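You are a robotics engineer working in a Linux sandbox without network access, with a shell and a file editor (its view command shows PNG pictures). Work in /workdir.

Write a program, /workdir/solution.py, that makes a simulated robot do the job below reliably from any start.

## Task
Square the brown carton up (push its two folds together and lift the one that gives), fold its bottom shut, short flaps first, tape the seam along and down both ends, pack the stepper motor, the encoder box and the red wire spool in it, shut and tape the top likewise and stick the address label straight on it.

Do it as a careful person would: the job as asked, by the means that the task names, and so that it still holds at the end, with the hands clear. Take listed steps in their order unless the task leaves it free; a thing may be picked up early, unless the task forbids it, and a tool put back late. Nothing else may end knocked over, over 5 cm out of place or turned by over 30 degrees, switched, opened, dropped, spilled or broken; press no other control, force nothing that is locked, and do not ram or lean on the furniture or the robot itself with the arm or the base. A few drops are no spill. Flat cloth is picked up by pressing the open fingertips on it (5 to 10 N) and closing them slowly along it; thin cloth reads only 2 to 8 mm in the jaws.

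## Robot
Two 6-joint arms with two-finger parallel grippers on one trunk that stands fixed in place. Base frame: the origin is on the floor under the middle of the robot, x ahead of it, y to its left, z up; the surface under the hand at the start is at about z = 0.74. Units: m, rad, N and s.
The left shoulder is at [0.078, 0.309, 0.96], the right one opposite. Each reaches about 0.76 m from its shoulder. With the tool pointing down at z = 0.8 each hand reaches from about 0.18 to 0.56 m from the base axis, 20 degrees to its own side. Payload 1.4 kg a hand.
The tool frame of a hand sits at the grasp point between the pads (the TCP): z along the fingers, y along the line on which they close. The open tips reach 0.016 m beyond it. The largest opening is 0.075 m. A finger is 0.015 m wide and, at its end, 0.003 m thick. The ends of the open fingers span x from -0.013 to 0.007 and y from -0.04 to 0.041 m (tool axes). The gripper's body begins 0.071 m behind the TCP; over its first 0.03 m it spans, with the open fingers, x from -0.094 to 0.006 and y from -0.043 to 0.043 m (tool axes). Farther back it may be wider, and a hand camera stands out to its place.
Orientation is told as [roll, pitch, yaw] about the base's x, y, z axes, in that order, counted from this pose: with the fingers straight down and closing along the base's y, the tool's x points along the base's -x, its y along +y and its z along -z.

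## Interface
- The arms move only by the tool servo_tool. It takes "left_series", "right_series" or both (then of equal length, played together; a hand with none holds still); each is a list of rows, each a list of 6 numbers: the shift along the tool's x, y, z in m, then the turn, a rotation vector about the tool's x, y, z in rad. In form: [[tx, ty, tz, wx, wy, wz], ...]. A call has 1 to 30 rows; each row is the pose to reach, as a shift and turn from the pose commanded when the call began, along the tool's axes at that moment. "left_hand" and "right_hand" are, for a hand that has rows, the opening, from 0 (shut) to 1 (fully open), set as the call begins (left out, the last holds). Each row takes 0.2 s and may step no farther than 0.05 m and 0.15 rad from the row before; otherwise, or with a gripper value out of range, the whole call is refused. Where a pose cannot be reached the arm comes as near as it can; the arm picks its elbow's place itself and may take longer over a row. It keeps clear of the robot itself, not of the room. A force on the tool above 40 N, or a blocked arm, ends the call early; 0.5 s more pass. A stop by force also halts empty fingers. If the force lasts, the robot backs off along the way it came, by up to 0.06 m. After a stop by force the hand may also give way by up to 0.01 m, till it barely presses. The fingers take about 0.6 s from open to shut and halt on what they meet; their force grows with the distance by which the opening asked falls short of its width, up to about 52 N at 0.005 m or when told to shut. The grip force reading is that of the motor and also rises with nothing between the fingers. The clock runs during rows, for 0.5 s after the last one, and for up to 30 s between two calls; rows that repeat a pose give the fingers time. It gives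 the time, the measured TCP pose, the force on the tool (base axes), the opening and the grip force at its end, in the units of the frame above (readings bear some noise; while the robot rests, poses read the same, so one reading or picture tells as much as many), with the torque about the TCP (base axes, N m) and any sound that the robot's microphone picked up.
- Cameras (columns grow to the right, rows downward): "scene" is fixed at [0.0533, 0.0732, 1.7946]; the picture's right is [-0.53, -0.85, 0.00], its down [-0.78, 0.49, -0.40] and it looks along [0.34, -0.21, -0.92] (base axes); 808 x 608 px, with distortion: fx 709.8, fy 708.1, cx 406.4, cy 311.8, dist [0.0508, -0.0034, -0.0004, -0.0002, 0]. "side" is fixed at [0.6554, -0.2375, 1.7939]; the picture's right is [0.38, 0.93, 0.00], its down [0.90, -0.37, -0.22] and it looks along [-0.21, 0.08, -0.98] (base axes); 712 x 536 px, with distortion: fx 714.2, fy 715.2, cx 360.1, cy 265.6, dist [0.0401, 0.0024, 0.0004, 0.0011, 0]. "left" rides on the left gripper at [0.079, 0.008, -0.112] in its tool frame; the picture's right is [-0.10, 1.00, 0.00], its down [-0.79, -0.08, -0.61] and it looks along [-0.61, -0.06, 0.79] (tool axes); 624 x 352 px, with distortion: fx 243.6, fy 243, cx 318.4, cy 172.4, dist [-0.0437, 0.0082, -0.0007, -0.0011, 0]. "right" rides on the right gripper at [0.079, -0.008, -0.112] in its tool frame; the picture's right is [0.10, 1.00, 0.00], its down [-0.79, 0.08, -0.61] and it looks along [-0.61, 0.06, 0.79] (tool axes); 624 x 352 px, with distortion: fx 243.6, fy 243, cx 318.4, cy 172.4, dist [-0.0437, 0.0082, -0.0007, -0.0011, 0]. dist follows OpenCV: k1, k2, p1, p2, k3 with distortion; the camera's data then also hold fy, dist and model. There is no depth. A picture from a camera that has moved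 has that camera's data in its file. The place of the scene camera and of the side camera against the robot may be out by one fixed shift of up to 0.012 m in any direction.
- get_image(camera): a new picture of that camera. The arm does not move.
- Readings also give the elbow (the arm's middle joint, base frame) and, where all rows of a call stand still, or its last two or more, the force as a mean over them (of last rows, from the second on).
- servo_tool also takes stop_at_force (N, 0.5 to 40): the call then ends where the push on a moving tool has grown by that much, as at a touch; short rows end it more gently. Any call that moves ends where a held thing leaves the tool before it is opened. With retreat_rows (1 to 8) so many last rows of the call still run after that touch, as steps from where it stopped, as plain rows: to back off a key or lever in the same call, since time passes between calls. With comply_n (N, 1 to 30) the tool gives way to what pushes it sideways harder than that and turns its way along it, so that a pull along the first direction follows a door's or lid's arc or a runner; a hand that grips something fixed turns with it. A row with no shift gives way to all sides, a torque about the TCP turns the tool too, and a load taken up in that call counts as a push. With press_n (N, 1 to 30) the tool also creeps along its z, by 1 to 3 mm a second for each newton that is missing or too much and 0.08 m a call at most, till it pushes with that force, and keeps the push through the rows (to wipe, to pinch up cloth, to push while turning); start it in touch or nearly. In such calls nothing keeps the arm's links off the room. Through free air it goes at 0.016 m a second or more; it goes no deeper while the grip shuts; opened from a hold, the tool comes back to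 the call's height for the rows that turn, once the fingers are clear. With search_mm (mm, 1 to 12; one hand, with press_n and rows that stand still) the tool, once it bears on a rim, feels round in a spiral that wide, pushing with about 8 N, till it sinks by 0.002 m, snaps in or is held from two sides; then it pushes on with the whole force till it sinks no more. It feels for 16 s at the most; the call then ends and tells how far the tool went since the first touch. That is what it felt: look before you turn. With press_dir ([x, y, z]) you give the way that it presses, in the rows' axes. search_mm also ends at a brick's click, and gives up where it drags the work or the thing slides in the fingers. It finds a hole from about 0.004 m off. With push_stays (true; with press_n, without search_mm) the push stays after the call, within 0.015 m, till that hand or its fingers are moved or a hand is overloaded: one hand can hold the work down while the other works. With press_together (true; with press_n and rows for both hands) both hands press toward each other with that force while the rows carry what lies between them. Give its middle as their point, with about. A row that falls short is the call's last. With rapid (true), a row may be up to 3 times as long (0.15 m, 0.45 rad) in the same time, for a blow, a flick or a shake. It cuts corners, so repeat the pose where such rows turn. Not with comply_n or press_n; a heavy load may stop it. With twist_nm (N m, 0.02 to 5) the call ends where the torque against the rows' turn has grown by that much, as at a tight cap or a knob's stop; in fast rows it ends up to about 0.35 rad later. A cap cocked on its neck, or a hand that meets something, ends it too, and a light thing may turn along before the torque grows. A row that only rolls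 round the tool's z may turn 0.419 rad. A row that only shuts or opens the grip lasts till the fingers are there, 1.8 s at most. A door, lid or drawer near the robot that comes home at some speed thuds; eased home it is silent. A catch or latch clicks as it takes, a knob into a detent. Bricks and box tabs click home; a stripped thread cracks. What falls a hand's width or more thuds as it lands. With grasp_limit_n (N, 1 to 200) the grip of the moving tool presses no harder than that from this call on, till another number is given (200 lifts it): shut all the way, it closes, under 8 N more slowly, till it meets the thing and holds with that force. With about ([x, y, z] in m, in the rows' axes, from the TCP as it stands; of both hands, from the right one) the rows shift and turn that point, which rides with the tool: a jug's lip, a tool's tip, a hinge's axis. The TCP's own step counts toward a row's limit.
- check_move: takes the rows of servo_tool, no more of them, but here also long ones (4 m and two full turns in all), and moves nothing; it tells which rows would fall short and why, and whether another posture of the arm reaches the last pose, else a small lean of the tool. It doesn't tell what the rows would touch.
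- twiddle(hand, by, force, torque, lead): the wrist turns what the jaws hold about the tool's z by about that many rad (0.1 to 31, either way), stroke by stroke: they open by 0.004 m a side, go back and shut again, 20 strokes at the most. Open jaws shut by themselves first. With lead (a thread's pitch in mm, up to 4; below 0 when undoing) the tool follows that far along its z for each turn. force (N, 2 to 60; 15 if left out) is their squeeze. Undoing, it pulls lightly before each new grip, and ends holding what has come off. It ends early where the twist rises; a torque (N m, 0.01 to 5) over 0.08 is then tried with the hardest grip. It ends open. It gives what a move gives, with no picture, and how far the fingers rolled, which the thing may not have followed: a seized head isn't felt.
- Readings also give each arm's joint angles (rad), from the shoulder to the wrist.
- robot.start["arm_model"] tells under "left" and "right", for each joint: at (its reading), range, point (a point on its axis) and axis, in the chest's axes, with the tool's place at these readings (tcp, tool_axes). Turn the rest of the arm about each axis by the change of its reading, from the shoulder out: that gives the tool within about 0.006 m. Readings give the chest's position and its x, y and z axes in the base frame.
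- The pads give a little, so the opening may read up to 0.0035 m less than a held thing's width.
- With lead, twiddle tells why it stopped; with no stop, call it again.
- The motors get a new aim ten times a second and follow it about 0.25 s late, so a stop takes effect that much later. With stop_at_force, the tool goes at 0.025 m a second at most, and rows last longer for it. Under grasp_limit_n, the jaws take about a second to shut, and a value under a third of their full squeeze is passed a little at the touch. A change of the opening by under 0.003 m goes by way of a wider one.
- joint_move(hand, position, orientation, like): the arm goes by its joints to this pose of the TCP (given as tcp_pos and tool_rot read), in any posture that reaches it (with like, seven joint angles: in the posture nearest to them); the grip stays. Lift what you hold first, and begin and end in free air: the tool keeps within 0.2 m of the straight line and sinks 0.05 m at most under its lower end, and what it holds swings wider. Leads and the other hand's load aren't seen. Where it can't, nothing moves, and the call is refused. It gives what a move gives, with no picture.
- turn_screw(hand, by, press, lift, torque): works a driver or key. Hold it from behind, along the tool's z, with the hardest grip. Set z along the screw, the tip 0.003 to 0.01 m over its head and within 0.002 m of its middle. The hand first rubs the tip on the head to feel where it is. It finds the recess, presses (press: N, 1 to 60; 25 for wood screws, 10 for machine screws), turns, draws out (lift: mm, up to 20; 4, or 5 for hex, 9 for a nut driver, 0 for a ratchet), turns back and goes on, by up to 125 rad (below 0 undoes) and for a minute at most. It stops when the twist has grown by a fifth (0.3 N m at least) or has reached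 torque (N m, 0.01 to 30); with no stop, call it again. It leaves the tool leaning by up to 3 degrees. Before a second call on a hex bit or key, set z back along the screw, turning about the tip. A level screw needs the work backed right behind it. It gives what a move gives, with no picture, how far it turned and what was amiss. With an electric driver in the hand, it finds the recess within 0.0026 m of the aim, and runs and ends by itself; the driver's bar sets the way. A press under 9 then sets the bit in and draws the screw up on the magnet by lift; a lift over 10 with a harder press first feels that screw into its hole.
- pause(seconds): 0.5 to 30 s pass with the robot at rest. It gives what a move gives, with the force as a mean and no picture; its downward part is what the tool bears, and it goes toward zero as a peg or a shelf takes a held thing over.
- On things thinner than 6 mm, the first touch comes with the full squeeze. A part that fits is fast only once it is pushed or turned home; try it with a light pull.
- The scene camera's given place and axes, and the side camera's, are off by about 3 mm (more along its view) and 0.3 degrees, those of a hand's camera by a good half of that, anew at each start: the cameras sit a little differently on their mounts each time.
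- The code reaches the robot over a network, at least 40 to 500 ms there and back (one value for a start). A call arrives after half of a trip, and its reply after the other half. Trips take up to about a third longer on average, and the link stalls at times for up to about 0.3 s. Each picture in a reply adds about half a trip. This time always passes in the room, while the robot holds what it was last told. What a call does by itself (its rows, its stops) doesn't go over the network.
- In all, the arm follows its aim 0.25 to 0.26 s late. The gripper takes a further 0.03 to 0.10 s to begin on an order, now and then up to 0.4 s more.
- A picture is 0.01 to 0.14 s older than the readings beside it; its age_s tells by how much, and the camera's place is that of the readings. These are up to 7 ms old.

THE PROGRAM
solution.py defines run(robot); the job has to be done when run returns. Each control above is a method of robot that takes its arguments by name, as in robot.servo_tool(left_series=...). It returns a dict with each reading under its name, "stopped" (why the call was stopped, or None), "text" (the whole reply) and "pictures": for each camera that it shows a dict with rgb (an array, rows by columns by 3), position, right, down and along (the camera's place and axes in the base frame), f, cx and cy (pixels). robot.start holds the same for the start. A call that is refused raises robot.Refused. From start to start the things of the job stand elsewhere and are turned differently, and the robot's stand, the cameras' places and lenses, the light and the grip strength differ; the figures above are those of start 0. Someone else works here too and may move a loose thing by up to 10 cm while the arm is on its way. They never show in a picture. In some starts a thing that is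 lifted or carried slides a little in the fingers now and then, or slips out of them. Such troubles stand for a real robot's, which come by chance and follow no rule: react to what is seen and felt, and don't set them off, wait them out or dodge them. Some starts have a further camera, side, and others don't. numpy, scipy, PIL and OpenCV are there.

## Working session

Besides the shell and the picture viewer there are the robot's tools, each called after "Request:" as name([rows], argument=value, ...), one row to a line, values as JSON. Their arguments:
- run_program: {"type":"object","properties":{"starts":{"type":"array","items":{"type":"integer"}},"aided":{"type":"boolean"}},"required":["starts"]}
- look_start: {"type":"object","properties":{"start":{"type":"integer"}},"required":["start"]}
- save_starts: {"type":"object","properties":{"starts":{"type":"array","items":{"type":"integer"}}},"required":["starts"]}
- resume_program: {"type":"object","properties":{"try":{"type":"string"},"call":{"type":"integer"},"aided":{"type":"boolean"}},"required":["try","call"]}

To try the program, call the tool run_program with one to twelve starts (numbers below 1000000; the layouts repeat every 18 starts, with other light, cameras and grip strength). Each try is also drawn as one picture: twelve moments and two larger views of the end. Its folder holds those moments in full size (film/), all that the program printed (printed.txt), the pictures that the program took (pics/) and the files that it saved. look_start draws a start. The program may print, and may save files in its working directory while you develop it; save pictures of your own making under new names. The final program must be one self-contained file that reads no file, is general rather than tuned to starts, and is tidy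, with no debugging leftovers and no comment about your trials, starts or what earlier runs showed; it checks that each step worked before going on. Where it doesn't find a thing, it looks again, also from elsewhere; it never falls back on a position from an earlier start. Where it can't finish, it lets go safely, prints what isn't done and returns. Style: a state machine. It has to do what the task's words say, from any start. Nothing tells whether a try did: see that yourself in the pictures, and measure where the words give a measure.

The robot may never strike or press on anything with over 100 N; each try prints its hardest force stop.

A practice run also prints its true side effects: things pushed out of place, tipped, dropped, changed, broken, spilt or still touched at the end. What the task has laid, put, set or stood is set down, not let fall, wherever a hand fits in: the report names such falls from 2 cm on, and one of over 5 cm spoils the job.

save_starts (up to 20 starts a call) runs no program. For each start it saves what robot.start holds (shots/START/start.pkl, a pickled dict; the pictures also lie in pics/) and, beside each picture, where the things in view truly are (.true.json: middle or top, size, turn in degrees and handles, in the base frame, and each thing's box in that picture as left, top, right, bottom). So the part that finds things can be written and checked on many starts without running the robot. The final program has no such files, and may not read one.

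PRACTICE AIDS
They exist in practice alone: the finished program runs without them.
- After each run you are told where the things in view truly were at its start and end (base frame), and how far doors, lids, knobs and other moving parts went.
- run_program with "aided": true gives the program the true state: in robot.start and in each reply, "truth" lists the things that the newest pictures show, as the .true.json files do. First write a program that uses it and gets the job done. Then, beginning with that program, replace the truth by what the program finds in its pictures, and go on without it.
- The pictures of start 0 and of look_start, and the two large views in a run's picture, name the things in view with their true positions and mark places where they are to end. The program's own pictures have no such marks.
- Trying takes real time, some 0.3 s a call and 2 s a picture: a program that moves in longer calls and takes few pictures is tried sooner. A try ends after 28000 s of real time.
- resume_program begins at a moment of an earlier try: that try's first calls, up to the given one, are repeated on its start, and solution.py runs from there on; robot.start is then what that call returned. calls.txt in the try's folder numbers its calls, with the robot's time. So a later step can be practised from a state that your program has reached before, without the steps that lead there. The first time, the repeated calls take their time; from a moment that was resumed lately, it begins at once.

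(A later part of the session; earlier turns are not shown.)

Request:
run_program(starts=[0,1,3,4,6,7,8,9,11,12,15,16], aided=true)

```text
start 0: the program crashed; ended at 5 s after 2 calls; force stops 0; side effects: none; picture: runs/029_start0/film.png
truly, at the start (base frame, m): brown carton middle [0.403, -0.182, 0.742], turned -102.0 degrees; stepper motor middle [0.262, 0.188, 0.77], turned -16.0 degrees; brown carton inside top [0.364, -0.174, 0.823], turned -102.0 degrees; encoder box middle [0.319, 0.038, 0.762], turned -28.0 degrees; red wire spool middle [0.429, 0.018, 0.759], turned 152.0 degrees; address label middle [0.541, 0.103, 0.815], turned -97.0 degrees; brown carton left bottom flap middle [0.328, -0.135, 0.748], turned to 0.0 degrees (shut 90.0, open 0.0); brown carton front bottom flap middle [0.318, -0.164, 0.742], turned to 0.0 degrees (shut 90.0, open 0.0); brown carton left wall middle [0.409, -0.152, 0.748], turned to 2.0 degrees (shut 90.0, open 0.0); brown carton back bottom flap middle [0.286, -0.321, 0.751], turned to 0.0 degrees (shut 90.0, open 0.0); brown carton back wall middle [0.371, -0.338, 0.751], turned to 178.0 degrees (shut 90.0, open 0.0); brown carton left top flap middle [0.49, -0.169, 0.748], turned to 0.0 degrees (shut 90.0, open 0.0); brown carton front top flap middle [0.488, -0.199, 0.742], turned to 0.0 degrees (shut 90.0, open 0.0); brown carton back top flap middle [0.455, -0.356, 0.751], turned to 0.0 degrees (shut 90.0, open 0.0); label feeder middle [0.576, 0.099, 0.777], turned -97.0 degrees; carton leaflet middle [0.723, -0.229, 0.873], turned -79.0 degrees
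truly, at the end (base frame, m): brown carton middle [0.403, -0.182, 0.742], turned -102.0 degrees; stepper motor middle [0.262, 0.188, 0.77], turned -16.0 degrees; brown carton inside top [0.364, -0.174, 0.823], turned -102.0 degrees; encoder box middle [0.319, 0.038, 0.762], turned -28.0 degrees; red wire spool middle [0.429, 0.018, 0.759], turned 152.0 degrees; address label middle [0.541, 0.103, 0.815], turned -97.0 degrees; brown carton back bottom flap middle [0.286, -0.321, 0.751], turned to 0.0 degrees (shut 90.0, open 0.0); brown carton back wall middle [0.371, -0.338, 0.751], turned to 178.0 degrees (shut 90.0, open 0.0); brown carton front bottom flap middle [0.318, -0.164, 0.742], turned to 0.0 degrees (shut 90.0, open 0.0); brown carton back top flap middle [0.455, -0.356, 0.751], turned to 0.0 degrees (shut 90.0, open 0.0); brown carton left bottom flap middle [0.328, -0.135, 0.748], turned to 0.0 degrees (shut 90.0, open 0.0); brown carton left wall middle [0.409, -0.152, 0.748], turned to 2.0 degrees (shut 90.0, open 0.0); brown carton front top flap middle [0.488, -0.199, 0.742], turned to 0.0 degrees (shut 90.0, open 0.0); brown carton left top flap middle [0.49, -0.169, 0.748], turned to 0.0 degrees (shut 90.0, open 0.0); red tape gun middle [0.444, -0.561, 0.769], turned 10.0 degrees
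truly, parts that move: brown carton left bottom flap turns from 90 (shut) to 0 (open) degrees: 0 at the start, 0 to 0 on the way, 0 at the end; brown carton front bottom flap turns from 90 (shut) to 0 (open) degrees: 0 at the start, 0 to 0 on the way, 0 at the end; brown carton left wall turns from 90 (shut) to 0 (open) degrees: 2 at the start, 2 to 2 on the way, 2 at the end; brown carton back bottom flap turns from 90 (shut) to 0 (open) degrees: 0 at the start, 0 to 0 on the way, 0 at the end; brown carton back wall turns from 90 (shut) to 0 (open) degrees: 178 at the start, 178 to 178 on the way, 178 at the end; brown carton left top flap turns from 90 (shut) to 0 (open) degrees: 0 at the start, 0 to 0 on the way, 0 at the end; brown carton front top flap turns from 90 (shut) to 0 (open) degrees: 0 at the start, 0 to 0 on the way, 0 at the end; brown carton back top flap turns from 90 (shut) to 0 (open) degrees: 0 at the start, 0 to 0 on the way, 0 at the end
r (29 19 140) [-26. -24. 119.  73. -16.  86.] 0.86 slope 14
Traceback (most recent call last):
  File "solution.py", line 684, in run
    try: main(b, eyes)
         ~~~~^^^^^^^^^
  File "solution.py", line 700, in main
    for t in ((.36, -.3), (.56, -.25), (.42, -.55)): look('right', V(*t, TABLE), (.42, .47))
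                                                     ~~~~^^^^^^^^^^^^^^^^^^^^^^^^^^^^^^^^^^^
  File "solution.py", line 697, in look
    travel(side, q[i]); return eyes.shoot(side)
                               ~~~~~~~~~~^^^^^^
  File "solution.py", line 548, in shoot
    view = View(camera, bot.now['pictures'][camera], bot.read_angles(camera) if camera in SIDES else None)
                                                     ~~~~~~~~~~~~~~~^^^^^^^^
  File "solution.py", line 209, in read_angles
    return self.arm[side].angles(self.now[side + '_joint angles'])
                                 ~~~~~~~~^^^^^^^^^^^^^^^^^^^^^^^^
KeyError: 'right_joint angles'

During handling of the above exception, another exception occurred:

Traceback (most recent call last):
  File "solution.py", line 685, in run
    finally: rec.save(); print('real %.0f s, sim %.0f' % (time.time() - t0, b.now['t']))
                                                                            ~~~~~^^^^^
KeyError: 't'

start 1: the program crashed; ended at 5 s after 2 calls; force stops 0; side effects: none; picture: runs/029_start1/film.png
truly, at the start (base frame, m): brown carton middle [0.359, -0.122, 0.742], turned -81.0 degrees; stepper motor middle [0.3, 0.215, 0.77], turned -160.0 degrees; brown carton inside top [0.32, -0.128, 0.823], turned -81.0 degrees; encoder box middle [0.247, 0.125, 0.762], turned 59.0 degrees; red wire spool middle [0.359, 0.117, 0.759], turned -27.0 degrees; address label middle [0.51, 0.14, 0.815], turned -104.0 degrees; brown carton left bottom flap middle [0.273, -0.105, 0.748], turned to 0.0 degrees (shut 90.0, open 0.0); brown carton front bottom flap middle [0.273, -0.136, 0.742], turned to 0.0 degrees (shut 90.0, open 0.0); brown carton left wall middle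 [0.354, -0.093, 0.748], turned to 2.0 degrees (shut 90.0, open 0.0); label feeder middle [0.545, 0.131, 0.777], turned -104.0 degrees; brown carton back bottom flap middle [0.298, -0.294, 0.751], turned to 0.0 degrees (shut 90.0, open 0.0); brown carton back wall middle [0.383, -0.28, 0.751], turned to 178.0 degrees (shut 90.0, open 0.0); brown carton left top flap middle [0.436, -0.08, 0.748], turned to 0.0 degrees (shut 90.0, open 0.0); brown carton right bottom flap middle [0.306, -0.323, 0.745], turned to -0.0 degrees (shut 90.0, open 0.0); brown carton front top flap middle [0.444, -0.109, 0.742], turned to 0.0 degrees (shut 90.0, open 0.0); brown carton right wall middle [0.388, -0.31, 0.745], turned to 2.0 degrees (shut 90.0, open 0.0)
truly, at the end (base frame, m): brown carton middle [0.359, -0.122, 0.742], turned -81.0 degrees; stepper motor middle [0.3, 0.215, 0.77], turned -160.0 degrees; brown carton inside top [0.32, -0.128, 0.823], turned -81.0 degrees; encoder box middle [0.247, 0.125, 0.762], turned 59.0 degrees; red wire spool middle [0.359, 0.117, 0.759], turned -27.0 degrees; address label middle [0.51, 0.14, 0.815], turned -104.0 degrees; brown carton back bottom flap middle [0.298, -0.294, 0.751], turned to 0.0 degrees (shut 90.0, open 0.0); brown carton right bottom flap middle [0.306, -0.323, 0.745], turned to -0.0 degrees (shut 90.0, open 0.0); brown carton back wall middle [0.383, -0.28, 0.751], turned to 178.0 degrees (shut 90.0, open 0.0); brown carton right wall middle [0.388, -0.31, 0.745], turned to 2.0 degrees (shut 90.0, open 0.0); label feeder middle [0.545, 0.131, 0.777], turned -104.0 degrees; brown carton left wall middle [0.354, -0.093, 0.748], turned to 2.0 degrees (shut 90.0, open 0.0); brown carton left bottom flap middle [0.273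, -0.105, 0.748], turned to 0.0 degrees (shut 90.0, open 0.0); brown carton back top flap middle [0.469, -0.267, 0.751], turned to 0.0 degrees (shut 90.0, open 0.0); brown carton left top flap middle [0.436, -0.08, 0.748], turned to 0.0 degrees (shut 90.0, open 0.0); brown carton right top flap middle [0.469, -0.297, 0.745], turned to -0.0 degrees (shut 90.0, open 0.0)
truly, parts that move: brown carton left bottom flap turns from 90 (shut) to 0 (open) degrees: 0 at the start, 0 to 0 on the way, 0 at the end; brown carton front bottom flap turns from 90 (shut) to 0 (open) degrees: 0 at the start, 0 to 0 on the way, 0 at the end; brown carton left wall turns from 90 (shut) to 0 (open) degrees: 2 at the start, 2 to 2 on the way, 2 at the end; brown carton back bottom flap turns from 90 (shut) to 0 (open) degrees: 0 at the start, 0 to 0 on the way, 0 at the end; brown carton back wall turns from 90 (shut) to 0 (open) degrees: 178 at the start, 178 to 178 on the way, 178 at the end; brown carton left top flap turns from 90 (shut) to 0 (open) degrees: 0 at the start, 0 to 0 on the way, 0 at the end; brown carton right bottom flap turns from 90 (shut) to 0 (open) degrees: -0 at the start, -0 to -0 on the way, -0 at the end; brown carton front top flap turns from 90 (shut) to 0 (open) degrees: 0 at the start, 0 to 0 on the way, 0 at the end
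r (29 19 140) [-26. -23. 119.  73. -16.  86.] 0.87 slope 14
Traceback (most recent call last):
  File "solution.py", line 684, in run
    try: main(b, eyes)
         ~~~~^^^^^^^^^
  File "solution.py", line 700, in main
    for t in ((.36, -.3), (.56, -.25), (.42, -.55)): look('right', V(*t, TABLE), (.42, .47))
                                                     ~~~~^^^^^^^^^^^^^^^^^^^^^^^^^^^^^^^^^^^
  File "solution.py", line 697, in look
    travel(side, q[i]); return eyes.shoot(side)
                               ~~~~~~~~~~^^^^^^
  File "solution.py", line 548, in shoot
    view = View(camera, bot.now['pictures'][camera], bot.read_angles(camera) if camera in SIDES else None)
                                                     ~~~~~~~~~~~~~~~^^^^^^^^
  File "solution.py", line 209, in read_angles
    return self.arm[side].angles(self.now[side + '_joint angles'])
                                 ~~~~~~~~^^^^^^^^^^^^^^^^^^^^^^^^
KeyError: 'right_joint angles'

During handling of the above exception, another exception occurred:

Traceback (most recent call last):
  File "solution.py", line 685, in run
    finally: rec.save(); print('real %.0f s, sim %.0f' % (time.time() - t0, b.now['t']))
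                                                                            ~~~~~^^^^^
KeyError: 't'

start 3: the program crashed; ended at 4 s after 2 calls; force stops 0; side effects: none; picture: runs/029_start3/film.png
truly, at the start (base frame, m): brown carton middle [0.387, -0.095, 0.742], turned -64.0 degrees; stepper motor middle [0.44, 0.177, 0.77], turned -176.0 degrees; brown carton inside top [0.351, -0.113, 0.823], turned -64.0 degrees; encoder box middle [0.278, 0.196, 0.762], turned -15.0 degrees; red wire spool middle [0.344, 0.103, 0.759], turned -45.0 degrees; address label middle [0.588, 0.142, 0.815], turned -115.0 degrees; brown carton left bottom flap middle [0.299, -0.105, 0.748], turned to 0.0 degrees (shut 90.0, open 0.0); brown carton front bottom flap middle [0.309, -0.133, 0.742], turned to 0.0 degrees (shut 90.0, open 0.0); brown carton left wall middle [0.373, -0.068, 0.748], turned to 2.0 degrees (shut 90.0, open 0.0); brown carton left top flap middle [0.447, -0.032, 0.748], turned to 0.0 degrees (shut 90.0, open 0.0); brown carton back bottom flap middle [0.38, -0.277, 0.751], turned to 0.0 degrees (shut 90.0, open 0.0); brown carton front top flap middle [0.464, -0.057, 0.742], turned to 0.0 degrees (shut 90.0, open 0.0); brown carton back wall middle [0.458, -0.238, 0.751], turned to 178.0 degrees (shut 90.0, open 0.0); brown carton right bottom flap middle [0.397, -0.302, 0.745], turned to -0.0 degrees (shut 90.0, open 0.0); brown carton right wall middle [0.471, -0.266, 0.745], turned to 2.0 degrees (shut 90.0, open 0.0); brown carton back top flap middle [0.535, -0.2, 0.751], turned to 0.0 degrees (shut 90.0, open 0.0)
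truly, at the end (base frame, m): brown carton middle [0.387, -0.095, 0.742], turned -64.0 degrees; stepper motor middle [0.44, 0.177, 0.77], turned -176.0 degrees; brown carton inside top [0.351, -0.113, 0.823], turned -64.0 degrees; encoder box middle [0.278, 0.196, 0.762], turned -15.0 degrees; red wire spool middle [0.344, 0.103, 0.759], turned -45.0 degrees; address label middle [0.588, 0.142, 0.815], turned -115.0 degrees; brown carton back bottom flap middle [0.38, -0.277, 0.751], turned to 0.0 degrees (shut 90.0, open 0.0); brown carton right bottom flap middle [0.397, -0.302, 0.745], turned to -0.0 degrees (shut 90.0, open 0.0); brown carton back wall middle [0.458, -0.238, 0.751], turned to 178.0 degrees (shut 90.0, open 0.0); brown carton left wall middle [0.373, -0.068, 0.748], turned to 2.0 degrees (shut 90.0, open 0.0); brown carton left top flap middle [0.447, -0.032, 0.748], turned to 0.0 degrees (shut 90.0, open 0.0); brown carton front bottom flap middle [0.309, -0.133, 0.742], turned to 0.0 degrees (shut 90.0, open 0.0); brown carton right wall middle [0.471, -0.266, 0.745], turned to 2.0 degrees (shut 90.0, open 0.0); brown carton left bottom flap middle [0.299, -0.105, 0.748], turned to 0.0 degrees (shut 90.0, open 0.0); brown carton front top flap middle [0.464, -0.057, 0.742], turned to 0.0 degrees (shut 90.0, open 0.0); red tape gun middle [0.444, -0.511, 0.769], turned 10.0 degrees
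truly, parts that move: brown carton left bottom flap turns from 90 (shut) to 0 (open) degrees: 0 at the start, 0 to 0 on the way, 0 at the end; brown carton front bottom flap turns from 90 (shut) to 0 (open) degrees: 0 at the start, 0 to 0 on the way, 0 at the end; brown carton left wall turns from 90 (shut) to 0 (open) degrees: 2 at the start, 2 to 2 on the way, 2 at the end; brown carton left top flap turns from 90 (shut) to 0 (open) degrees: 0 at the start, 0 to 0 on the way, 0 at the end; brown carton back bottom flap turns from 90 (shut) to 0 (open) degrees: 0 at the start, 0 to 0 on the way, 0 at the end; brown carton front top flap turns from 90 (shut) to 0 (open) degrees: 0 at the start, 0 to 0 on the way, 0 at the end; brown carton back wall turns from 90 (shut) to 0 (open) degrees: 178 at the start, 178 to 178 on the way, 178 at the end; brown carton right bottom flap turns from 90 (shut) to 0 (open) degrees: -0 at the start, -0 to -0 on the way, -0 at the end
r (29 19 140) [-26. -23. 119.  73. -16.  86.] 0.87 slope 14
Traceback (most recent call last):
  File "solution.py", line 684, in run
    try: main(b, eyes)
         ~~~~^^^^^^^^^
  File "solution.py", line 700, in main
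    for t in ((.36, -.3), (.56, -.25), (.42, -.55)): look('right', V(*t, TABLE), (.42, .47))
                                                     ~~~~^^^^^^^^^^^^^^^^^^^^^^^^^^^^^^^^^^^
  File "solution.py", line 697, in look
    travel(side, q[i]); return eyes.shoot(side)
                               ~~~~~~~~~~^^^^^^
  File "solution.py", line 548, in shoot
    view = View(camera, bot.now['pictures'][camera], bot.read_angles(camera) if camera in SIDES else None)
                                                     ~~~~~~~~~~~~~~~^^^^^^^^
  File "solution.py", line 209, in read_angles
    return self.arm[side].angles(self.now[side + '_joint angles'])
                                 ~~~~~~~~^^^^^^^^^^^^^^^^^^^^^^^^
KeyError: 'right_joint angles'

During handling of the above exception, another exception occurred:

Traceback (most recent call last):
  File "solution.py", line 685, in run
    finally: rec.save(); print('real %.0f s, sim %.0f' % (time.time() - t0, b.now['t']))
                                                                            ~~~~~^^^^^
KeyError: 't'

start 4: the program crashed; ended at 5 s after 2 calls; force stops 0; side effects: none; picture: runs/029_start4/film.png
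truly, at the start (base frame, m): brown carton middle [0.503, -0.122, 0.742], turned -71.0 degrees; stepper motor middle [0.682, -0.048, 0.77], turned -71.0 degrees; brown carton inside top [0.466, -0.136, 0.823], turned -71.0 degrees; encoder box middle [0.506, 0.149, 0.762], turned 149.0 degrees; red wire spool middle [0.405, 0.048, 0.759], turned 105.0 degrees; address label middle [0.664, 0.167, 0.815], turned -70.0 degrees; brown carton left bottom flap middle [0.416, -0.121, 0.748], turned to 0.0 degrees (shut 90.0, open 0.0); brown carton front bottom flap middle [0.422, -0.151, 0.742], turned to 0.0 degrees (shut 90.0, open 0.0); brown carton left wall middle [0.493, -0.094, 0.748], turned to 2.0 degrees (shut 90.0, open 0.0); brown carton back bottom flap middle [0.475, -0.302, 0.751], turned to 0.0 degrees (shut 90.0, open 0.0); brown carton right bottom flap middle [0.489, -0.329, 0.745], turned to -0.0 degrees (shut 90.0, open 0.0); brown carton left top flap middle [0.571, -0.067, 0.748], turned to 0.0 degrees (shut 90.0, open 0.0); brown carton back wall middle [0.557, -0.273, 0.751], turned to 178.0 degrees (shut 90.0, open 0.0); brown carton front top flap middle [0.585, -0.094, 0.742], turned to 0.0 degrees (shut 90.0, open 0.0); brown carton right wall middle [0.567, -0.302, 0.745], turned to 2.0 degrees (shut 90.0, open 0.0); brown carton back top flap middle [0.638, -0.245, 0.751], turned to 0.0 degrees (shut 90.0, open 0.0)
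truly, at the end (base frame, m): brown carton middle [0.503, -0.122, 0.742], turned -71.0 degrees; stepper motor middle [0.682, -0.048, 0.77], turned -71.0 degrees; brown carton inside top [0.466, -0.136, 0.823], turned -71.0 degrees; encoder box middle [0.506, 0.149, 0.762], turned 149.0 degrees; red wire spool middle [0.405, 0.048, 0.759], turned 105.0 degrees; address label middle [0.664, 0.167, 0.815], turned -70.0 degrees; brown carton back bottom flap middle [0.475, -0.302, 0.751], turned to 0.0 degrees (shut 90.0, open 0.0); brown carton right bottom flap middle [0.489, -0.329, 0.745], turned to -0.0 degrees (shut 90.0, open 0.0); brown carton front bottom flap middle [0.422, -0.151, 0.742], turned to 0.0 degrees (shut 90.0, open 0.0); brown carton left bottom flap middle [0.416, -0.121, 0.748], turned to 0.0 degrees (shut 90.0, open 0.0); brown carton back wall middle [0.557, -0.273, 0.751], turned to 178.0 degrees (shut 90.0, open 0.0); brown carton right wall middle [0.567, -0.302, 0.745], turned to 2.0 degrees (shut 90.0, open 0.0); brown carton left wall middle [0.493, -0.094, 0.748], turned to 2.0 degrees (shut 90.0, open 0.0); red tape gun middle [0.544, -0.511, 0.769], turned 10.0 degrees; brown carton back top flap middle [0.638, -0.245, 0.751], turned to 0.0 degrees (shut 90.0, open 0.0)
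truly, parts that move: brown carton left bottom flap turns from 90 (shut) to 0 (open) degrees: 0 at the start, 0 to 0 on the way, 0 at the end; brown carton front bottom flap turns from 90 (shut) to 0 (open) degrees: 0 at the start, 0 to 0 on the way, 0 at the end; brown carton left wall turns from 90 (shut) to 0 (open) degrees: 2 at the start, 2 to 2 on the way, 2 at the end; brown carton back bottom flap turns from 90 (shut) to 0 (open) degrees: 0 at the start, 0 to 0 on the way, 0 at the end; brown carton right bottom flap turns from 90 (shut) to 0 (open) degrees: -0 at the start, -0 to -0 on the way, -0 at the end; brown carton left top flap turns from 90 (shut) to 0 (open) degrees: 0 at the start, 0 to 0 on the way, 0 at the end; brown carton back wall turns from 90 (shut) to 0 (open) degrees: 178 at the start, 178 to 178 on the way, 178 at the end; brown carton front top flap turns from 90 (shut) to 0 (open) degrees: 0 at the start, 0 to 0 on the way, 0 at the end
r (29 19 140) [-26. -24. 119.  73. -16.  86.] 0.87 slope 14
Traceback (most recent call last):
  File "solution.py", line 684, in run
    try: main(b, eyes)
         ~~~~^^^^^^^^^
  File "solution.py", line 700, in main
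    for t in ((.36, -.3), (.56, -.25), (.42, -.55)): look('right', V(*t, TABLE), (.42, .47))
                                                     ~~~~^^^^^^^^^^^^^^^^^^^^^^^^^^^^^^^^^^^
  File "solution.py", line 697, in look
    travel(side, q[i]); return eyes.shoot(side)
                               ~~~~~~~~~~^^^^^^
  File "solution.py", line 548, in shoot
    view = View(camera, bot.now['pictures'][camera], bot.read_angles(camera) if camera in SIDES else None)
                                                     ~~~~~~~~~~~~~~~^^^^^^^^
  File "solution.py", line 209, in read_angles
    return self.arm[side].angles(self.now[side + '_joint angles'])
                                 ~~~~~~~~^^^^^^^^^^^^^^^^^^^^^^^^
KeyError: 'right_joint angles'

During handling of the above exception, another exception occurred:

Traceback (most recent call last):
  File "solution.py", line 685, in run
    finally: rec.save(); print('real %.0f s, sim %.0f' % (time.time() - t0, b.now['t']))
                                                                            ~~~~~^^^^^
KeyError: 't'

start 6: the program crashed; ended at 5 s after 2 calls; force stops 0; side effects: none; picture: runs/029_start6/film.png
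truly, at the start (base frame, m): brown carton middle [0.468, -0.158, 0.742], turned -98.0 degrees; stepper motor middle [0.332, 0.115, 0.77], turned 41.0 degrees; brown carton inside top [0.429, -0.152, 0.823], turned -98.0 degrees; encoder box middle [0.535, 0.058, 0.762], turned -140.0 degrees; red wire spool middle [0.627, -0.021, 0.759], turned -4.0 degrees; address label middle [0.625, 0.092, 0.815], turned -88.0 degrees; brown carton front bottom flap middle [0.382, -0.146, 0.742], turned to 0.0 degrees (shut 90.0, open 0.0); brown carton left bottom flap middle [0.39, -0.117, 0.748], turned to 0.0 degrees (shut 90.0, open 0.0); brown carton back bottom flap middle [0.361, -0.304, 0.751], turned to 0.0 degrees (shut 90.0, open 0.0); brown carton right bottom flap middle [0.36, -0.335, 0.745], turned to -0.0 degrees (shut 90.0, open 0.0); brown carton left wall middle [0.472, -0.128, 0.748], turned to 2.0 degrees (shut 90.0, open 0.0); brown carton back wall middle [0.446, -0.316, 0.751], turned to 178.0 degrees (shut 90.0, open 0.0); brown carton right wall middle [0.442, -0.346, 0.745], turned to 2.0 degrees (shut 90.0, open 0.0); brown carton left top flap middle [0.554, -0.139, 0.748], turned to 0.0 degrees (shut 90.0, open 0.0); brown carton front top flap middle [0.554, -0.169, 0.742], turned to 0.0 degrees (shut 90.0, open 0.0); brown carton back top flap middle [0.532, -0.328, 0.751], turned to 0.0 degrees (shut 90.0, open 0.0)
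truly, at the end (base frame, m): brown carton middle [0.468, -0.158, 0.742], turned -98.0 degrees; stepper motor middle [0.332, 0.115, 0.77], turned 41.0 degrees; brown carton inside top [0.429, -0.152, 0.823], turned -98.0 degrees; encoder box middle [0.535, 0.058, 0.762], turned -140.0 degrees; red wire spool middle [0.627, -0.021, 0.759], turned -4.0 degrees; address label middle [0.625, 0.092, 0.815], turned -88.0 degrees; brown carton back bottom flap middle [0.361, -0.304, 0.751], turned to 0.0 degrees (shut 90.0, open 0.0); brown carton right bottom flap middle [0.36, -0.335, 0.745], turned to -0.0 degrees (shut 90.0, open 0.0); brown carton back wall middle [0.446, -0.316, 0.751], turned to 178.0 degrees (shut 90.0, open 0.0); brown carton right wall middle [0.442, -0.346, 0.745], turned to 2.0 degrees (shut 90.0, open 0.0); brown carton front bottom flap middle [0.382, -0.146, 0.742], turned to 0.0 degrees (shut 90.0, open 0.0); brown carton left bottom flap middle [0.39, -0.117, 0.748], turned to 0.0 degrees (shut 90.0, open 0.0); brown carton back top flap middle [0.532, -0.328, 0.751], turned to 0.0 degrees (shut 90.0, open 0.0); brown carton right top flap middle [0.524, -0.357, 0.745], turned to -0.0 degrees (shut 90.0, open 0.0); brown carton left wall middle [0.472, -0.128, 0.748], turned to 2.0 degrees (shut 90.0, open 0.0); brown carton front top flap middle [0.554, -0.169, 0.742], turned to 0.0 degrees (shut 90.0, open 0.0)
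truly, parts that move: brown carton front bottom flap turns from 90 (shut) to 0 (open) degrees: 0 at the start, 0 to 0 on the way, 0 at the end; brown carton left bottom flap turns from 90 (shut) to 0 (open) degrees: 0 at the start, 0 to 0 on the way, 0 at the end; brown carton back bottom flap turns from 90 (shut) to 0 (open) degrees: 0 at the start, 0 to 0 on the way, 0 at the end; brown carton right bottom flap turns from 90 (shut) to 0 (open) degrees: -0 at the start, -0 to -0 on the way, -0 at the end; brown carton left wall turns from 90 (shut) to 0 (open) degrees: 2 at the start, 2 to 2 on the way, 2 at the end; brown carton back wall turns from 90 (shut) to 0 (open) degrees: 178 at the start, 178 to 178 on the way, 178 at the end; brown carton right wall turns from 90 (shut) to 0 (open) degrees: 2 at the start, 2 to 2 on the way, 2 at the end; brown carton left top flap turns from 90 (shut) to 0 (open) degrees: 0 at the start, 0 to 0 on the way, 0 at the end
r (29 19 140) [-26. -23. 119.  73. -16.  86.] 0.87 slope 14
Traceback (most recent call last):
  File "solution.py", line 684, in run
    try: main(b, eyes)
         ~~~~^^^^^^^^^
  File "solution.py", line 700, in main
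    for t in ((.36, -.3), (.56, -.25), (.42, -.55)): look('right', V(*t, TABLE), (.42, .47))
                                                     ~~~~^^^^^^^^^^^^^^^^^^^^^^^^^^^^^^^^^^^
  File "solution.py", line 697, in look
    travel(side, q[i]); return eyes.shoot(side)
                               ~~~~~~~~~~^^^^^^
  File "solution.py", line 548, in shoot
    view = View(camera, bot.now['pictures'][camera], bot.read_angles(camera) if camera in SIDES else None)
                                                     ~~~~~~~~~~~~~~~^^^^^^^^
  File "solution.py", line 209, in read_angles
    return self.arm[side].angles(self.now[side + '_joint angles'])
                                 ~~~~~~~~^^^^^^^^^^^^^^^^^^^^^^^^
KeyError: 'right_joint angles'

During handling of the above exception, another exception occurred:

Traceback (most recent call last):
  File "solution.py", line 685, in run
    finally: rec.save(); print('real %.0f s, sim %.0f' % (time.time() - t0, b.now['t']))
                                                                            ~~~~~^^^^^
KeyError: 't'

start 7: the program crashed; ended at 5 s after 2 calls; force stops 0; side effects: none; picture: runs/029_start7/film.png
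truly, at the start (base frame, m): brown carton middle [0.463, -0.17, 0.742], turned -53.0 degrees; stepper motor middle [0.362, 0.009, 0.77], turned -91.0 degrees; brown carton inside top [0.431, -0.194, 0.823], turned -53.0 degrees; encoder box middle [0.448, 0.041, 0.762], turned 127.0 degrees; red wire spool middle [0.569, 0.056, 0.759], turned -63.0 degrees; address label middle [0.615, -0.08, 0.815], turned -86.0 degrees; brown carton left bottom flap middle [0.379, -0.196, 0.748], turned to 0.0 degrees (shut 90.0, open 0.0); brown carton front bottom flap middle [0.394, -0.222, 0.742], turned to 0.0 degrees (shut 90.0, open 0.0); brown carton left wall middle [0.445, -0.146, 0.748], turned to 2.0 degrees (shut 90.0, open 0.0); brown carton left top flap middle [0.511, -0.097, 0.748], turned to 0.0 degrees (shut 90.0, open 0.0); brown carton back bottom flap middle [0.49, -0.35, 0.751], turned to 0.0 degrees (shut 90.0, open 0.0); brown carton front top flap middle [0.532, -0.118, 0.742], turned to 0.0 degrees (shut 90.0, open 0.0); brown carton back wall middle [0.559, -0.298, 0.751], turned to 178.0 degrees (shut 90.0, open 0.0); brown carton right bottom flap middle [0.511, -0.372, 0.745], turned to -0.0 degrees (shut 90.0, open 0.0); brown carton right wall middle [0.577, -0.322, 0.745], turned to 2.0 degrees (shut 90.0, open 0.0); brown carton back top flap middle [0.628, -0.246, 0.751], turned to 0.0 degrees (shut 90.0, open 0.0)
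truly, at the end (base frame, m): brown carton middle [0.463, -0.17, 0.742], turned -53.0 degrees; stepper motor middle [0.362, 0.009, 0.77], turned -91.0 degrees; brown carton inside top [0.431, -0.194, 0.823], turned -53.0 degrees; encoder box middle [0.448, 0.041, 0.762], turned 127.0 degrees; red wire spool middle [0.569, 0.056, 0.759], turned -63.0 degrees; address label middle [0.615, -0.08, 0.815], turned -86.0 degrees; brown carton left bottom flap middle [0.379, -0.196, 0.748], turned to 0.0 degrees (shut 90.0, open 0.0); brown carton front bottom flap middle [0.394, -0.222, 0.742], turned to 0.0 degrees (shut 90.0, open 0.0); brown carton back bottom flap middle [0.49, -0.35, 0.751], turned to 0.0 degrees (shut 90.0, open 0.0); brown carton left wall middle [0.445, -0.146, 0.748], turned to 2.0 degrees (shut 90.0, open 0.0); brown carton right bottom flap middle [0.511, -0.372, 0.745], turned to -0.0 degrees (shut 90.0, open 0.0); brown carton back wall middle [0.559, -0.298, 0.751], turned to 178.0 degrees (shut 90.0, open 0.0); brown carton left top flap middle [0.511, -0.097, 0.748], turned to 0.0 degrees (shut 90.0, open 0.0); brown carton right wall middle [0.577, -0.322, 0.745], turned to 2.0 degrees (shut 90.0, open 0.0); brown carton front top flap middle [0.532, -0.118, 0.742], turned to 0.0 degrees (shut 90.0, open 0.0); brown carton back top flap middle [0.628, -0.246, 0.751], turned to 0.0 degrees (shut 90.0, open 0.0)
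truly, parts that move: brown carton left bottom flap turns from 90 (shut) to 0 (open) degrees: 0 at the start, 0 to 0 on the way, 0 at the end; brown carton front bottom flap turns from 90 (shut) to 0 (open) degrees: 0 at the start, 0 to 0 on the way, 0 at the end; brown carton left wall turns from 90 (shut) to 0 (open) degrees: 2 at the start, 2 to 2 on the way, 2 at the end; brown carton left top flap turns from 90 (shut) to 0 (open) degrees: 0 at the start, 0 to 0 on the way, 0 at the end; brown carton back bottom flap turns from 90 (shut) to 0 (open) degrees: 0 at the start, 0 to 0 on the way, 0 at the end; brown carton front top flap turns from 90 (shut) to 0 (open) degrees: 0 at the start, 0 to 0 on the way, 0 at the end; brown carton back wall turns from 90 (shut) to 0 (open) degrees: 178 at the start, 178 to 178 on the way, 178 at the end; brown carton right bottom flap turns from 90 (shut) to 0 (open) degrees: -0 at the start, -0 to -0 on the way, -0 at the end
r (-29 19 -140) [ 25. -22. 117.  73.  16. -86.] 0.89 slope 11
Traceback (most recent call last):
  File "solution.py", line 684, in run
    try: main(b, eyes)
         ~~~~^^^^^^^^^
  File "solution.py", line 700, in main
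    for t in ((.36, -.3), (.56, -.25), (.42, -.55)): look('right', V(*t, TABLE), (.42, .47))
                                                     ~~~~^^^^^^^^^^^^^^^^^^^^^^^^^^^^^^^^^^^
  File "solution.py", line 697, in look
    travel(side, q[i]); return eyes.shoot(side)
                               ~~~~~~~~~~^^^^^^
  File "solution.py", line 548, in shoot
    view = View(camera, bot.now['pictures'][camera], bot.read_angles(camera) if camera in SIDES else None)
                                                     ~~~~~~~~~~~~~~~^^^^^^^^
  File "solution.py", line 209, in read_angles
    return self.arm[side].angles(self.now[side + '_joint angles'])
                                 ~~~~~~~~^^^^^^^^^^^^^^^^^^^^^^^^
KeyError: 'right_joint angles'

During handling of the above exception, another exception occurred:

Traceback (most recent call last):
  File "solution.py", line 685, in run
    finally: rec.save(); print('real %.0f s, sim %.0f' % (time.time() - t0, b.now['t']))
                                                                            ~~~~~^^^^^
KeyError: 't'

start 8: the program crashed; ended at 5 s after 2 calls; force stops 0; side effects: none; picture: runs/029_start8/film.png
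truly, at the start (base frame, m): brown carton middle [0.511, -0.137, 0.742], turned -70.0 degrees; stepper motor middle [0.525, 0.07, 0.77], turned 166.0 degrees; brown carton inside top [0.474, -0.15, 0.823], turned -70.0 degrees; encoder box middle [0.482, 0.178, 0.762], turned -6.0 degrees; red wire spool middle [0.599, 0.172, 0.759], turned -170.0 degrees; address label middle [0.703, 0.131, 0.815], turned -113.0 degrees; brown carton left bottom flap middle [0.424, -0.136, 0.748], turned to 0.0 degrees (shut 90.0, open 0.0); brown carton front bottom flap middle [0.43, -0.166, 0.742], turned to 0.0 degrees (shut 90.0, open 0.0); brown carton left wall middle [0.501, -0.108, 0.748], turned to 2.0 degrees (shut 90.0, open 0.0); brown carton back bottom flap middle [0.484, -0.316, 0.751], turned to 0.0 degrees (shut 90.0, open 0.0); brown carton left top flap middle [0.579, -0.08, 0.748], turned to 0.0 degrees (shut 90.0, open 0.0); brown carton right bottom flap middle [0.498, -0.343, 0.745], turned to -0.0 degrees (shut 90.0, open 0.0); brown carton front top flap middle [0.593, -0.107, 0.742], turned to 0.0 degrees (shut 90.0, open 0.0); brown carton back wall middle [0.566, -0.287, 0.751], turned to 178.0 degrees (shut 90.0, open 0.0); brown carton right wall middle [0.576, -0.316, 0.745], turned to 2.0 degrees (shut 90.0, open 0.0); brown carton back top flap middle [0.647, -0.258, 0.751], turned to 0.0 degrees (shut 90.0, open 0.0)
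truly, at the end (base frame, m): brown carton middle [0.511, -0.137, 0.742], turned -70.0 degrees; stepper motor middle [0.525, 0.07, 0.77], turned 166.0 degrees; brown carton inside top [0.474, -0.15, 0.823], turned -70.0 degrees; encoder box middle [0.482, 0.178, 0.762], turned -6.0 degrees; red wire spool middle [0.599, 0.172, 0.759], turned -170.0 degrees; address label middle [0.703, 0.131, 0.815], turned -113.0 degrees; brown carton back bottom flap middle [0.484, -0.316, 0.751], turned to 0.0 degrees (shut 90.0, open 0.0); brown carton front bottom flap middle [0.43, -0.166, 0.742], turned to 0.0 degrees (shut 90.0, open 0.0); brown carton right bottom flap middle [0.498, -0.343, 0.745], turned to -0.0 degrees (shut 90.0, open 0.0); brown carton left bottom flap middle [0.424, -0.136, 0.748], turned to 0.0 degrees (shut 90.0, open 0.0); brown carton back wall middle [0.566, -0.287, 0.751], turned to 178.0 degrees (shut 90.0, open 0.0); brown carton right wall middle [0.576, -0.316, 0.745], turned to 2.0 degrees (shut 90.0, open 0.0); brown carton left wall middle [0.501, -0.108, 0.748], turned to 2.0 degrees (shut 90.0, open 0.0)
truly, parts that move: brown carton left bottom flap turns from 90 (shut) to 0 (open) degrees: 0 at the start, 0 to 0 on the way, 0 at the end; brown carton front bottom flap turns from 90 (shut) to 0 (open) degrees: 0 at the start, 0 to 0 on the way, 0 at the end; brown carton left wall turns from 90 (shut) to 0 (open) degrees: 2 at the start, 2 to 2 on the way, 2 at the end; brown carton back bottom flap turns from 90 (shut) to 0 (open) degrees: 0 at the start, 0 to 0 on the way, 0 at the end; brown carton left top flap turns from 90 (shut) to 0 (open) degrees: 0 at the start, 0 to 0 on the way, 0 at the end; brown carton right bottom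 flap turns from 90 (shut) to 0 (open) degrees: -0 at the start, -0 to -0 on the way, -0 at the end; brown carton front top flap turns from 90 (shut) to 0 (open) degrees: 0 at the start, 0 to 0 on the way, 0 at the end; brown carton back wall turns from 90 (shut) to 0 (open) degrees: 178 at the start, 178 to 178 on the way, 178 at the end
r (29 19 140) [-26. -24. 119.  73. -16.  86.] 0.87 slope 14
Traceback (most recent call last):
  File "solution.py", line 684, in run
    try: main(b, eyes)
         ~~~~^^^^^^^^^
  File "solution.py", line 700, in main
    for t in ((.36, -.3), (.56, -.25), (.42, -.55)): look('right', V(*t, TABLE), (.42, .47))
                                                     ~~~~^^^^^^^^^^^^^^^^^^^^^^^^^^^^^^^^^^^
  File "solution.py", line 697, in look
    travel(side, q[i]); return eyes.shoot(side)
                               ~~~~~~~~~~^^^^^^
  File "solution.py", line 548, in shoot
    view = View(camera, bot.now['pictures'][camera], bot.read_angles(camera) if camera in SIDES else None)
                                                     ~~~~~~~~~~~~~~~^^^^^^^^
  File "solution.py", line 209, in read_angles
    return self.arm[side].angles(self.now[side + '_joint angles'])
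                                 ~~~~~~~~^^^^^^^^^^^^^^^^^^^^^^^^
KeyError: 'right_joint angles'

During handling of the above exception, another exception occurred:

Traceback (most recent call last):
  File "solution.py", line 685, in run
    finally: rec.save(); print('real %.0f s, sim %.0f' % (time.time() - t0, b.now['t']))
                                                                            ~~~~~^^^^^
KeyError: 't'

start 9: the program crashed; ended at 5 s after 2 calls; force stops 0; side effects: none; picture: runs/029_start9/film.png
truly, at the start (base frame, m): brown carton middle [0.445, -0.132, 0.742], turned -93.0 degrees; stepper motor middle [0.292, 0.22, 0.77], turned 103.0 degrees; brown carton inside top [0.405, -0.13, 0.823], turned -93.0 degrees; encoder box middle [0.417, 0.087, 0.762], turned -56.0 degrees; red wire spool middle [0.305, 0.139, 0.759], turned -20.0 degrees; address label middle [0.563, 0.111, 0.815], turned -90.0 degrees; brown carton front bottom flap middle [0.358, -0.128, 0.742], turned to 0.0 degrees (shut 90.0, open 0.0); brown carton left bottom flap middle [0.364, -0.098, 0.748], turned to 0.0 degrees (shut 90.0, open 0.0); brown carton back bottom flap middle [0.351, -0.288, 0.751], turned to 0.0 degrees (shut 90.0, open 0.0); brown carton left wall middle [0.446, -0.102, 0.748], turned to 2.0 degrees (shut 90.0, open 0.0); brown carton right bottom flap middle [0.353, -0.318, 0.745], turned to -0.0 degrees (shut 90.0, open 0.0); brown carton back wall middle [0.437, -0.292, 0.751], turned to 178.0 degrees (shut 90.0, open 0.0); brown carton right wall middle [0.436, -0.322, 0.745], turned to 2.0 degrees (shut 90.0, open 0.0); brown carton left top flap middle [0.528, -0.106, 0.748], turned to 0.0 degrees (shut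 90.0, open 0.0); brown carton front top flap middle [0.531, -0.136, 0.742], turned to 0.0 degrees (shut 90.0, open 0.0); brown carton back top flap middle [0.523, -0.296, 0.751], turned to 0.0 degrees (shut 90.0, open 0.0)
truly, at the end (base frame, m): brown carton middle [0.445, -0.132, 0.742], turned -93.0 degrees; stepper motor middle [0.292, 0.22, 0.77], turned 103.0 degrees; brown carton inside top [0.405, -0.13, 0.823], turned -93.0 degrees; encoder box middle [0.417, 0.087, 0.762], turned -56.0 degrees; red wire spool middle [0.305, 0.139, 0.759], turned -20.0 degrees; address label middle [0.563, 0.111, 0.815], turned -90.0 degrees; brown carton back bottom flap middle [0.351, -0.288, 0.751], turned to 0.0 degrees (shut 90.0, open 0.0); brown carton right bottom flap middle [0.353, -0.318, 0.745], turned to -0.0 degrees (shut 90.0, open 0.0); brown carton back wall middle [0.437, -0.292, 0.751], turned to 178.0 degrees (shut 90.0, open 0.0); brown carton right wall middle [0.436, -0.322, 0.745], turned to 2.0 degrees (shut 90.0, open 0.0); brown carton left bottom flap middle [0.364, -0.098, 0.748], turned to 0.0 degrees (shut 90.0, open 0.0); brown carton front bottom flap middle [0.358, -0.128, 0.742], turned to 0.0 degrees (shut 90.0, open 0.0); label feeder middle [0.599, 0.111, 0.777], turned -90.0 degrees; brown carton left wall middle [0.446, -0.102, 0.748], turned to 2.0 degrees (shut 90.0, open 0.0); brown carton back top flap middle [0.523, -0.296, 0.751], turned to 0.0 degrees (shut 90.0, open 0.0); red tape gun middle [0.444, -0.511, 0.769], turned 10.0 degrees
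truly, parts that move: brown carton front bottom flap turns from 90 (shut) to 0 (open) degrees: 0 at the start, 0 to 0 on the way, 0 at the end; brown carton left bottom flap turns from 90 (shut) to 0 (open) degrees: 0 at the start, 0 to 0 on the way, 0 at the end; brown carton back bottom flap turns from 90 (shut) to 0 (open) degrees: 0 at the start, 0 to 0 on the way, 0 at the end; brown carton left wall turns from 90 (shut) to 0 (open) degrees: 2 at the start, 2 to 2 on the way, 2 at the end; brown carton right bottom flap turns from 90 (shut) to 0 (open) degrees: -0 at the start, -0 to -0 on the way, -0 at the end; brown carton back wall turns from 90 (shut) to 0 (open) degrees: 178 at the start, 178 to 178 on the way, 178 at the end; brown carton right wall turns from 90 (shut) to 0 (open) degrees: 2 at the start, 2 to 2 on the way, 2 at the end; brown carton left top flap turns from 90 (shut) to 0 (open) degrees: 0 at the start, 0 to 0 on the way, 0 at the end
r (29 19 140) [-26. -24. 119.  73. -16.  86.] 0.87 slope 14
Traceback (most recent call last):
  File "solution.py", line 684, in run
    try: main(b, eyes)
         ~~~~^^^^^^^^^
  File "solution.py", line 700, in main
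    for t in ((.36, -.3), (.56, -.25), (.42, -.55)): look('right', V(*t, TABLE), (.42, .47))
                                                     ~~~~^^^^^^^^^^^^^^^^^^^^^^^^^^^^^^^^^^^
  File "solution.py", line 697, in look
    travel(side, q[i]); return eyes.shoot(side)
                               ~~~~~~~~~~^^^^^^
  File "solution.py", line 548, in shoot
    view = View(camera, bot.now['pictures'][camera], bot.read_angles(camera) if camera in SIDES else None)
                                                     ~~~~~~~~~~~~~~~^^^^^^^^
  File "solution.py", line 209, in read_angles
    return self.arm[side].angles(self.now[side + '_joint angles'])
                                 ~~~~~~~~^^^^^^^^^^^^^^^^^^^^^^^^
KeyError: 'right_joint angles'

During handling of the above exception, another exception occurred:

Traceback (most recent call last):
  File "solution.py", line 685, in run
    finally: rec.save(); print('real %.0f s, sim %.0f' % (time.time() - t0, b.now['t']))
                                                                            ~~~~~^^^^^
KeyError: 't'

start 11: the program crashed; ended at 4 s after 2 calls; force stops 0; side effects: none; picture: runs/029_start11/film.png
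truly, at the start (base frame, m): brown carton middle [0.315, -0.195, 0.742], turned 0.0 degrees; stepper motor middle [0.415, -0.026, 0.77], turned 58.0 degrees; brown carton inside top [0.315, -0.235, 0.823], turned 0.0 degrees; encoder box middle [0.273, 0.139, 0.762], turned -104.0 degrees; red wire spool middle [0.32, 0.009, 0.759], turned -23.0 degrees; address label middle [0.483, 0.118, 0.815], turned -77.0 degrees; brown carton left wall middle [0.285, -0.195, 0.748], turned to 2.0 degrees (shut 90.0, open 0.0); brown carton left top flap middle [0.286, -0.113, 0.748], turned to 0.0 degrees (shut 90.0, open 0.0); brown carton left bottom flap middle [0.284, -0.277, 0.748], turned to 0.0 degrees (shut 90.0, open 0.0); brown carton front top flap middle [0.316, -0.109, 0.742], turned to 0.0 degrees (shut 90.0, open 0.0); brown carton front bottom flap middle [0.314, -0.282, 0.742], turned to 0.1 degrees (shut 90.0, open 0.0); brown carton back wall middle [0.475, -0.197, 0.751], turned to 178.0 degrees (shut 90.0, open 0.0); brown carton back top flap middle [0.476, -0.11, 0.751], turned to 0.0 degrees (shut 90.0, open 0.0); brown carton back bottom flap middle [0.474, -0.283, 0.751], turned to 0.0 degrees (shut 90.0, open 0.0); brown carton right top flap middle [0.506, -0.114, 0.745], turned to 0.3 degrees (shut 90.0, open 0.0); brown carton right bottom flap middle [0.504, -0.279, 0.745], turned to 0.0 degrees (shut 90.0, open 0.0)
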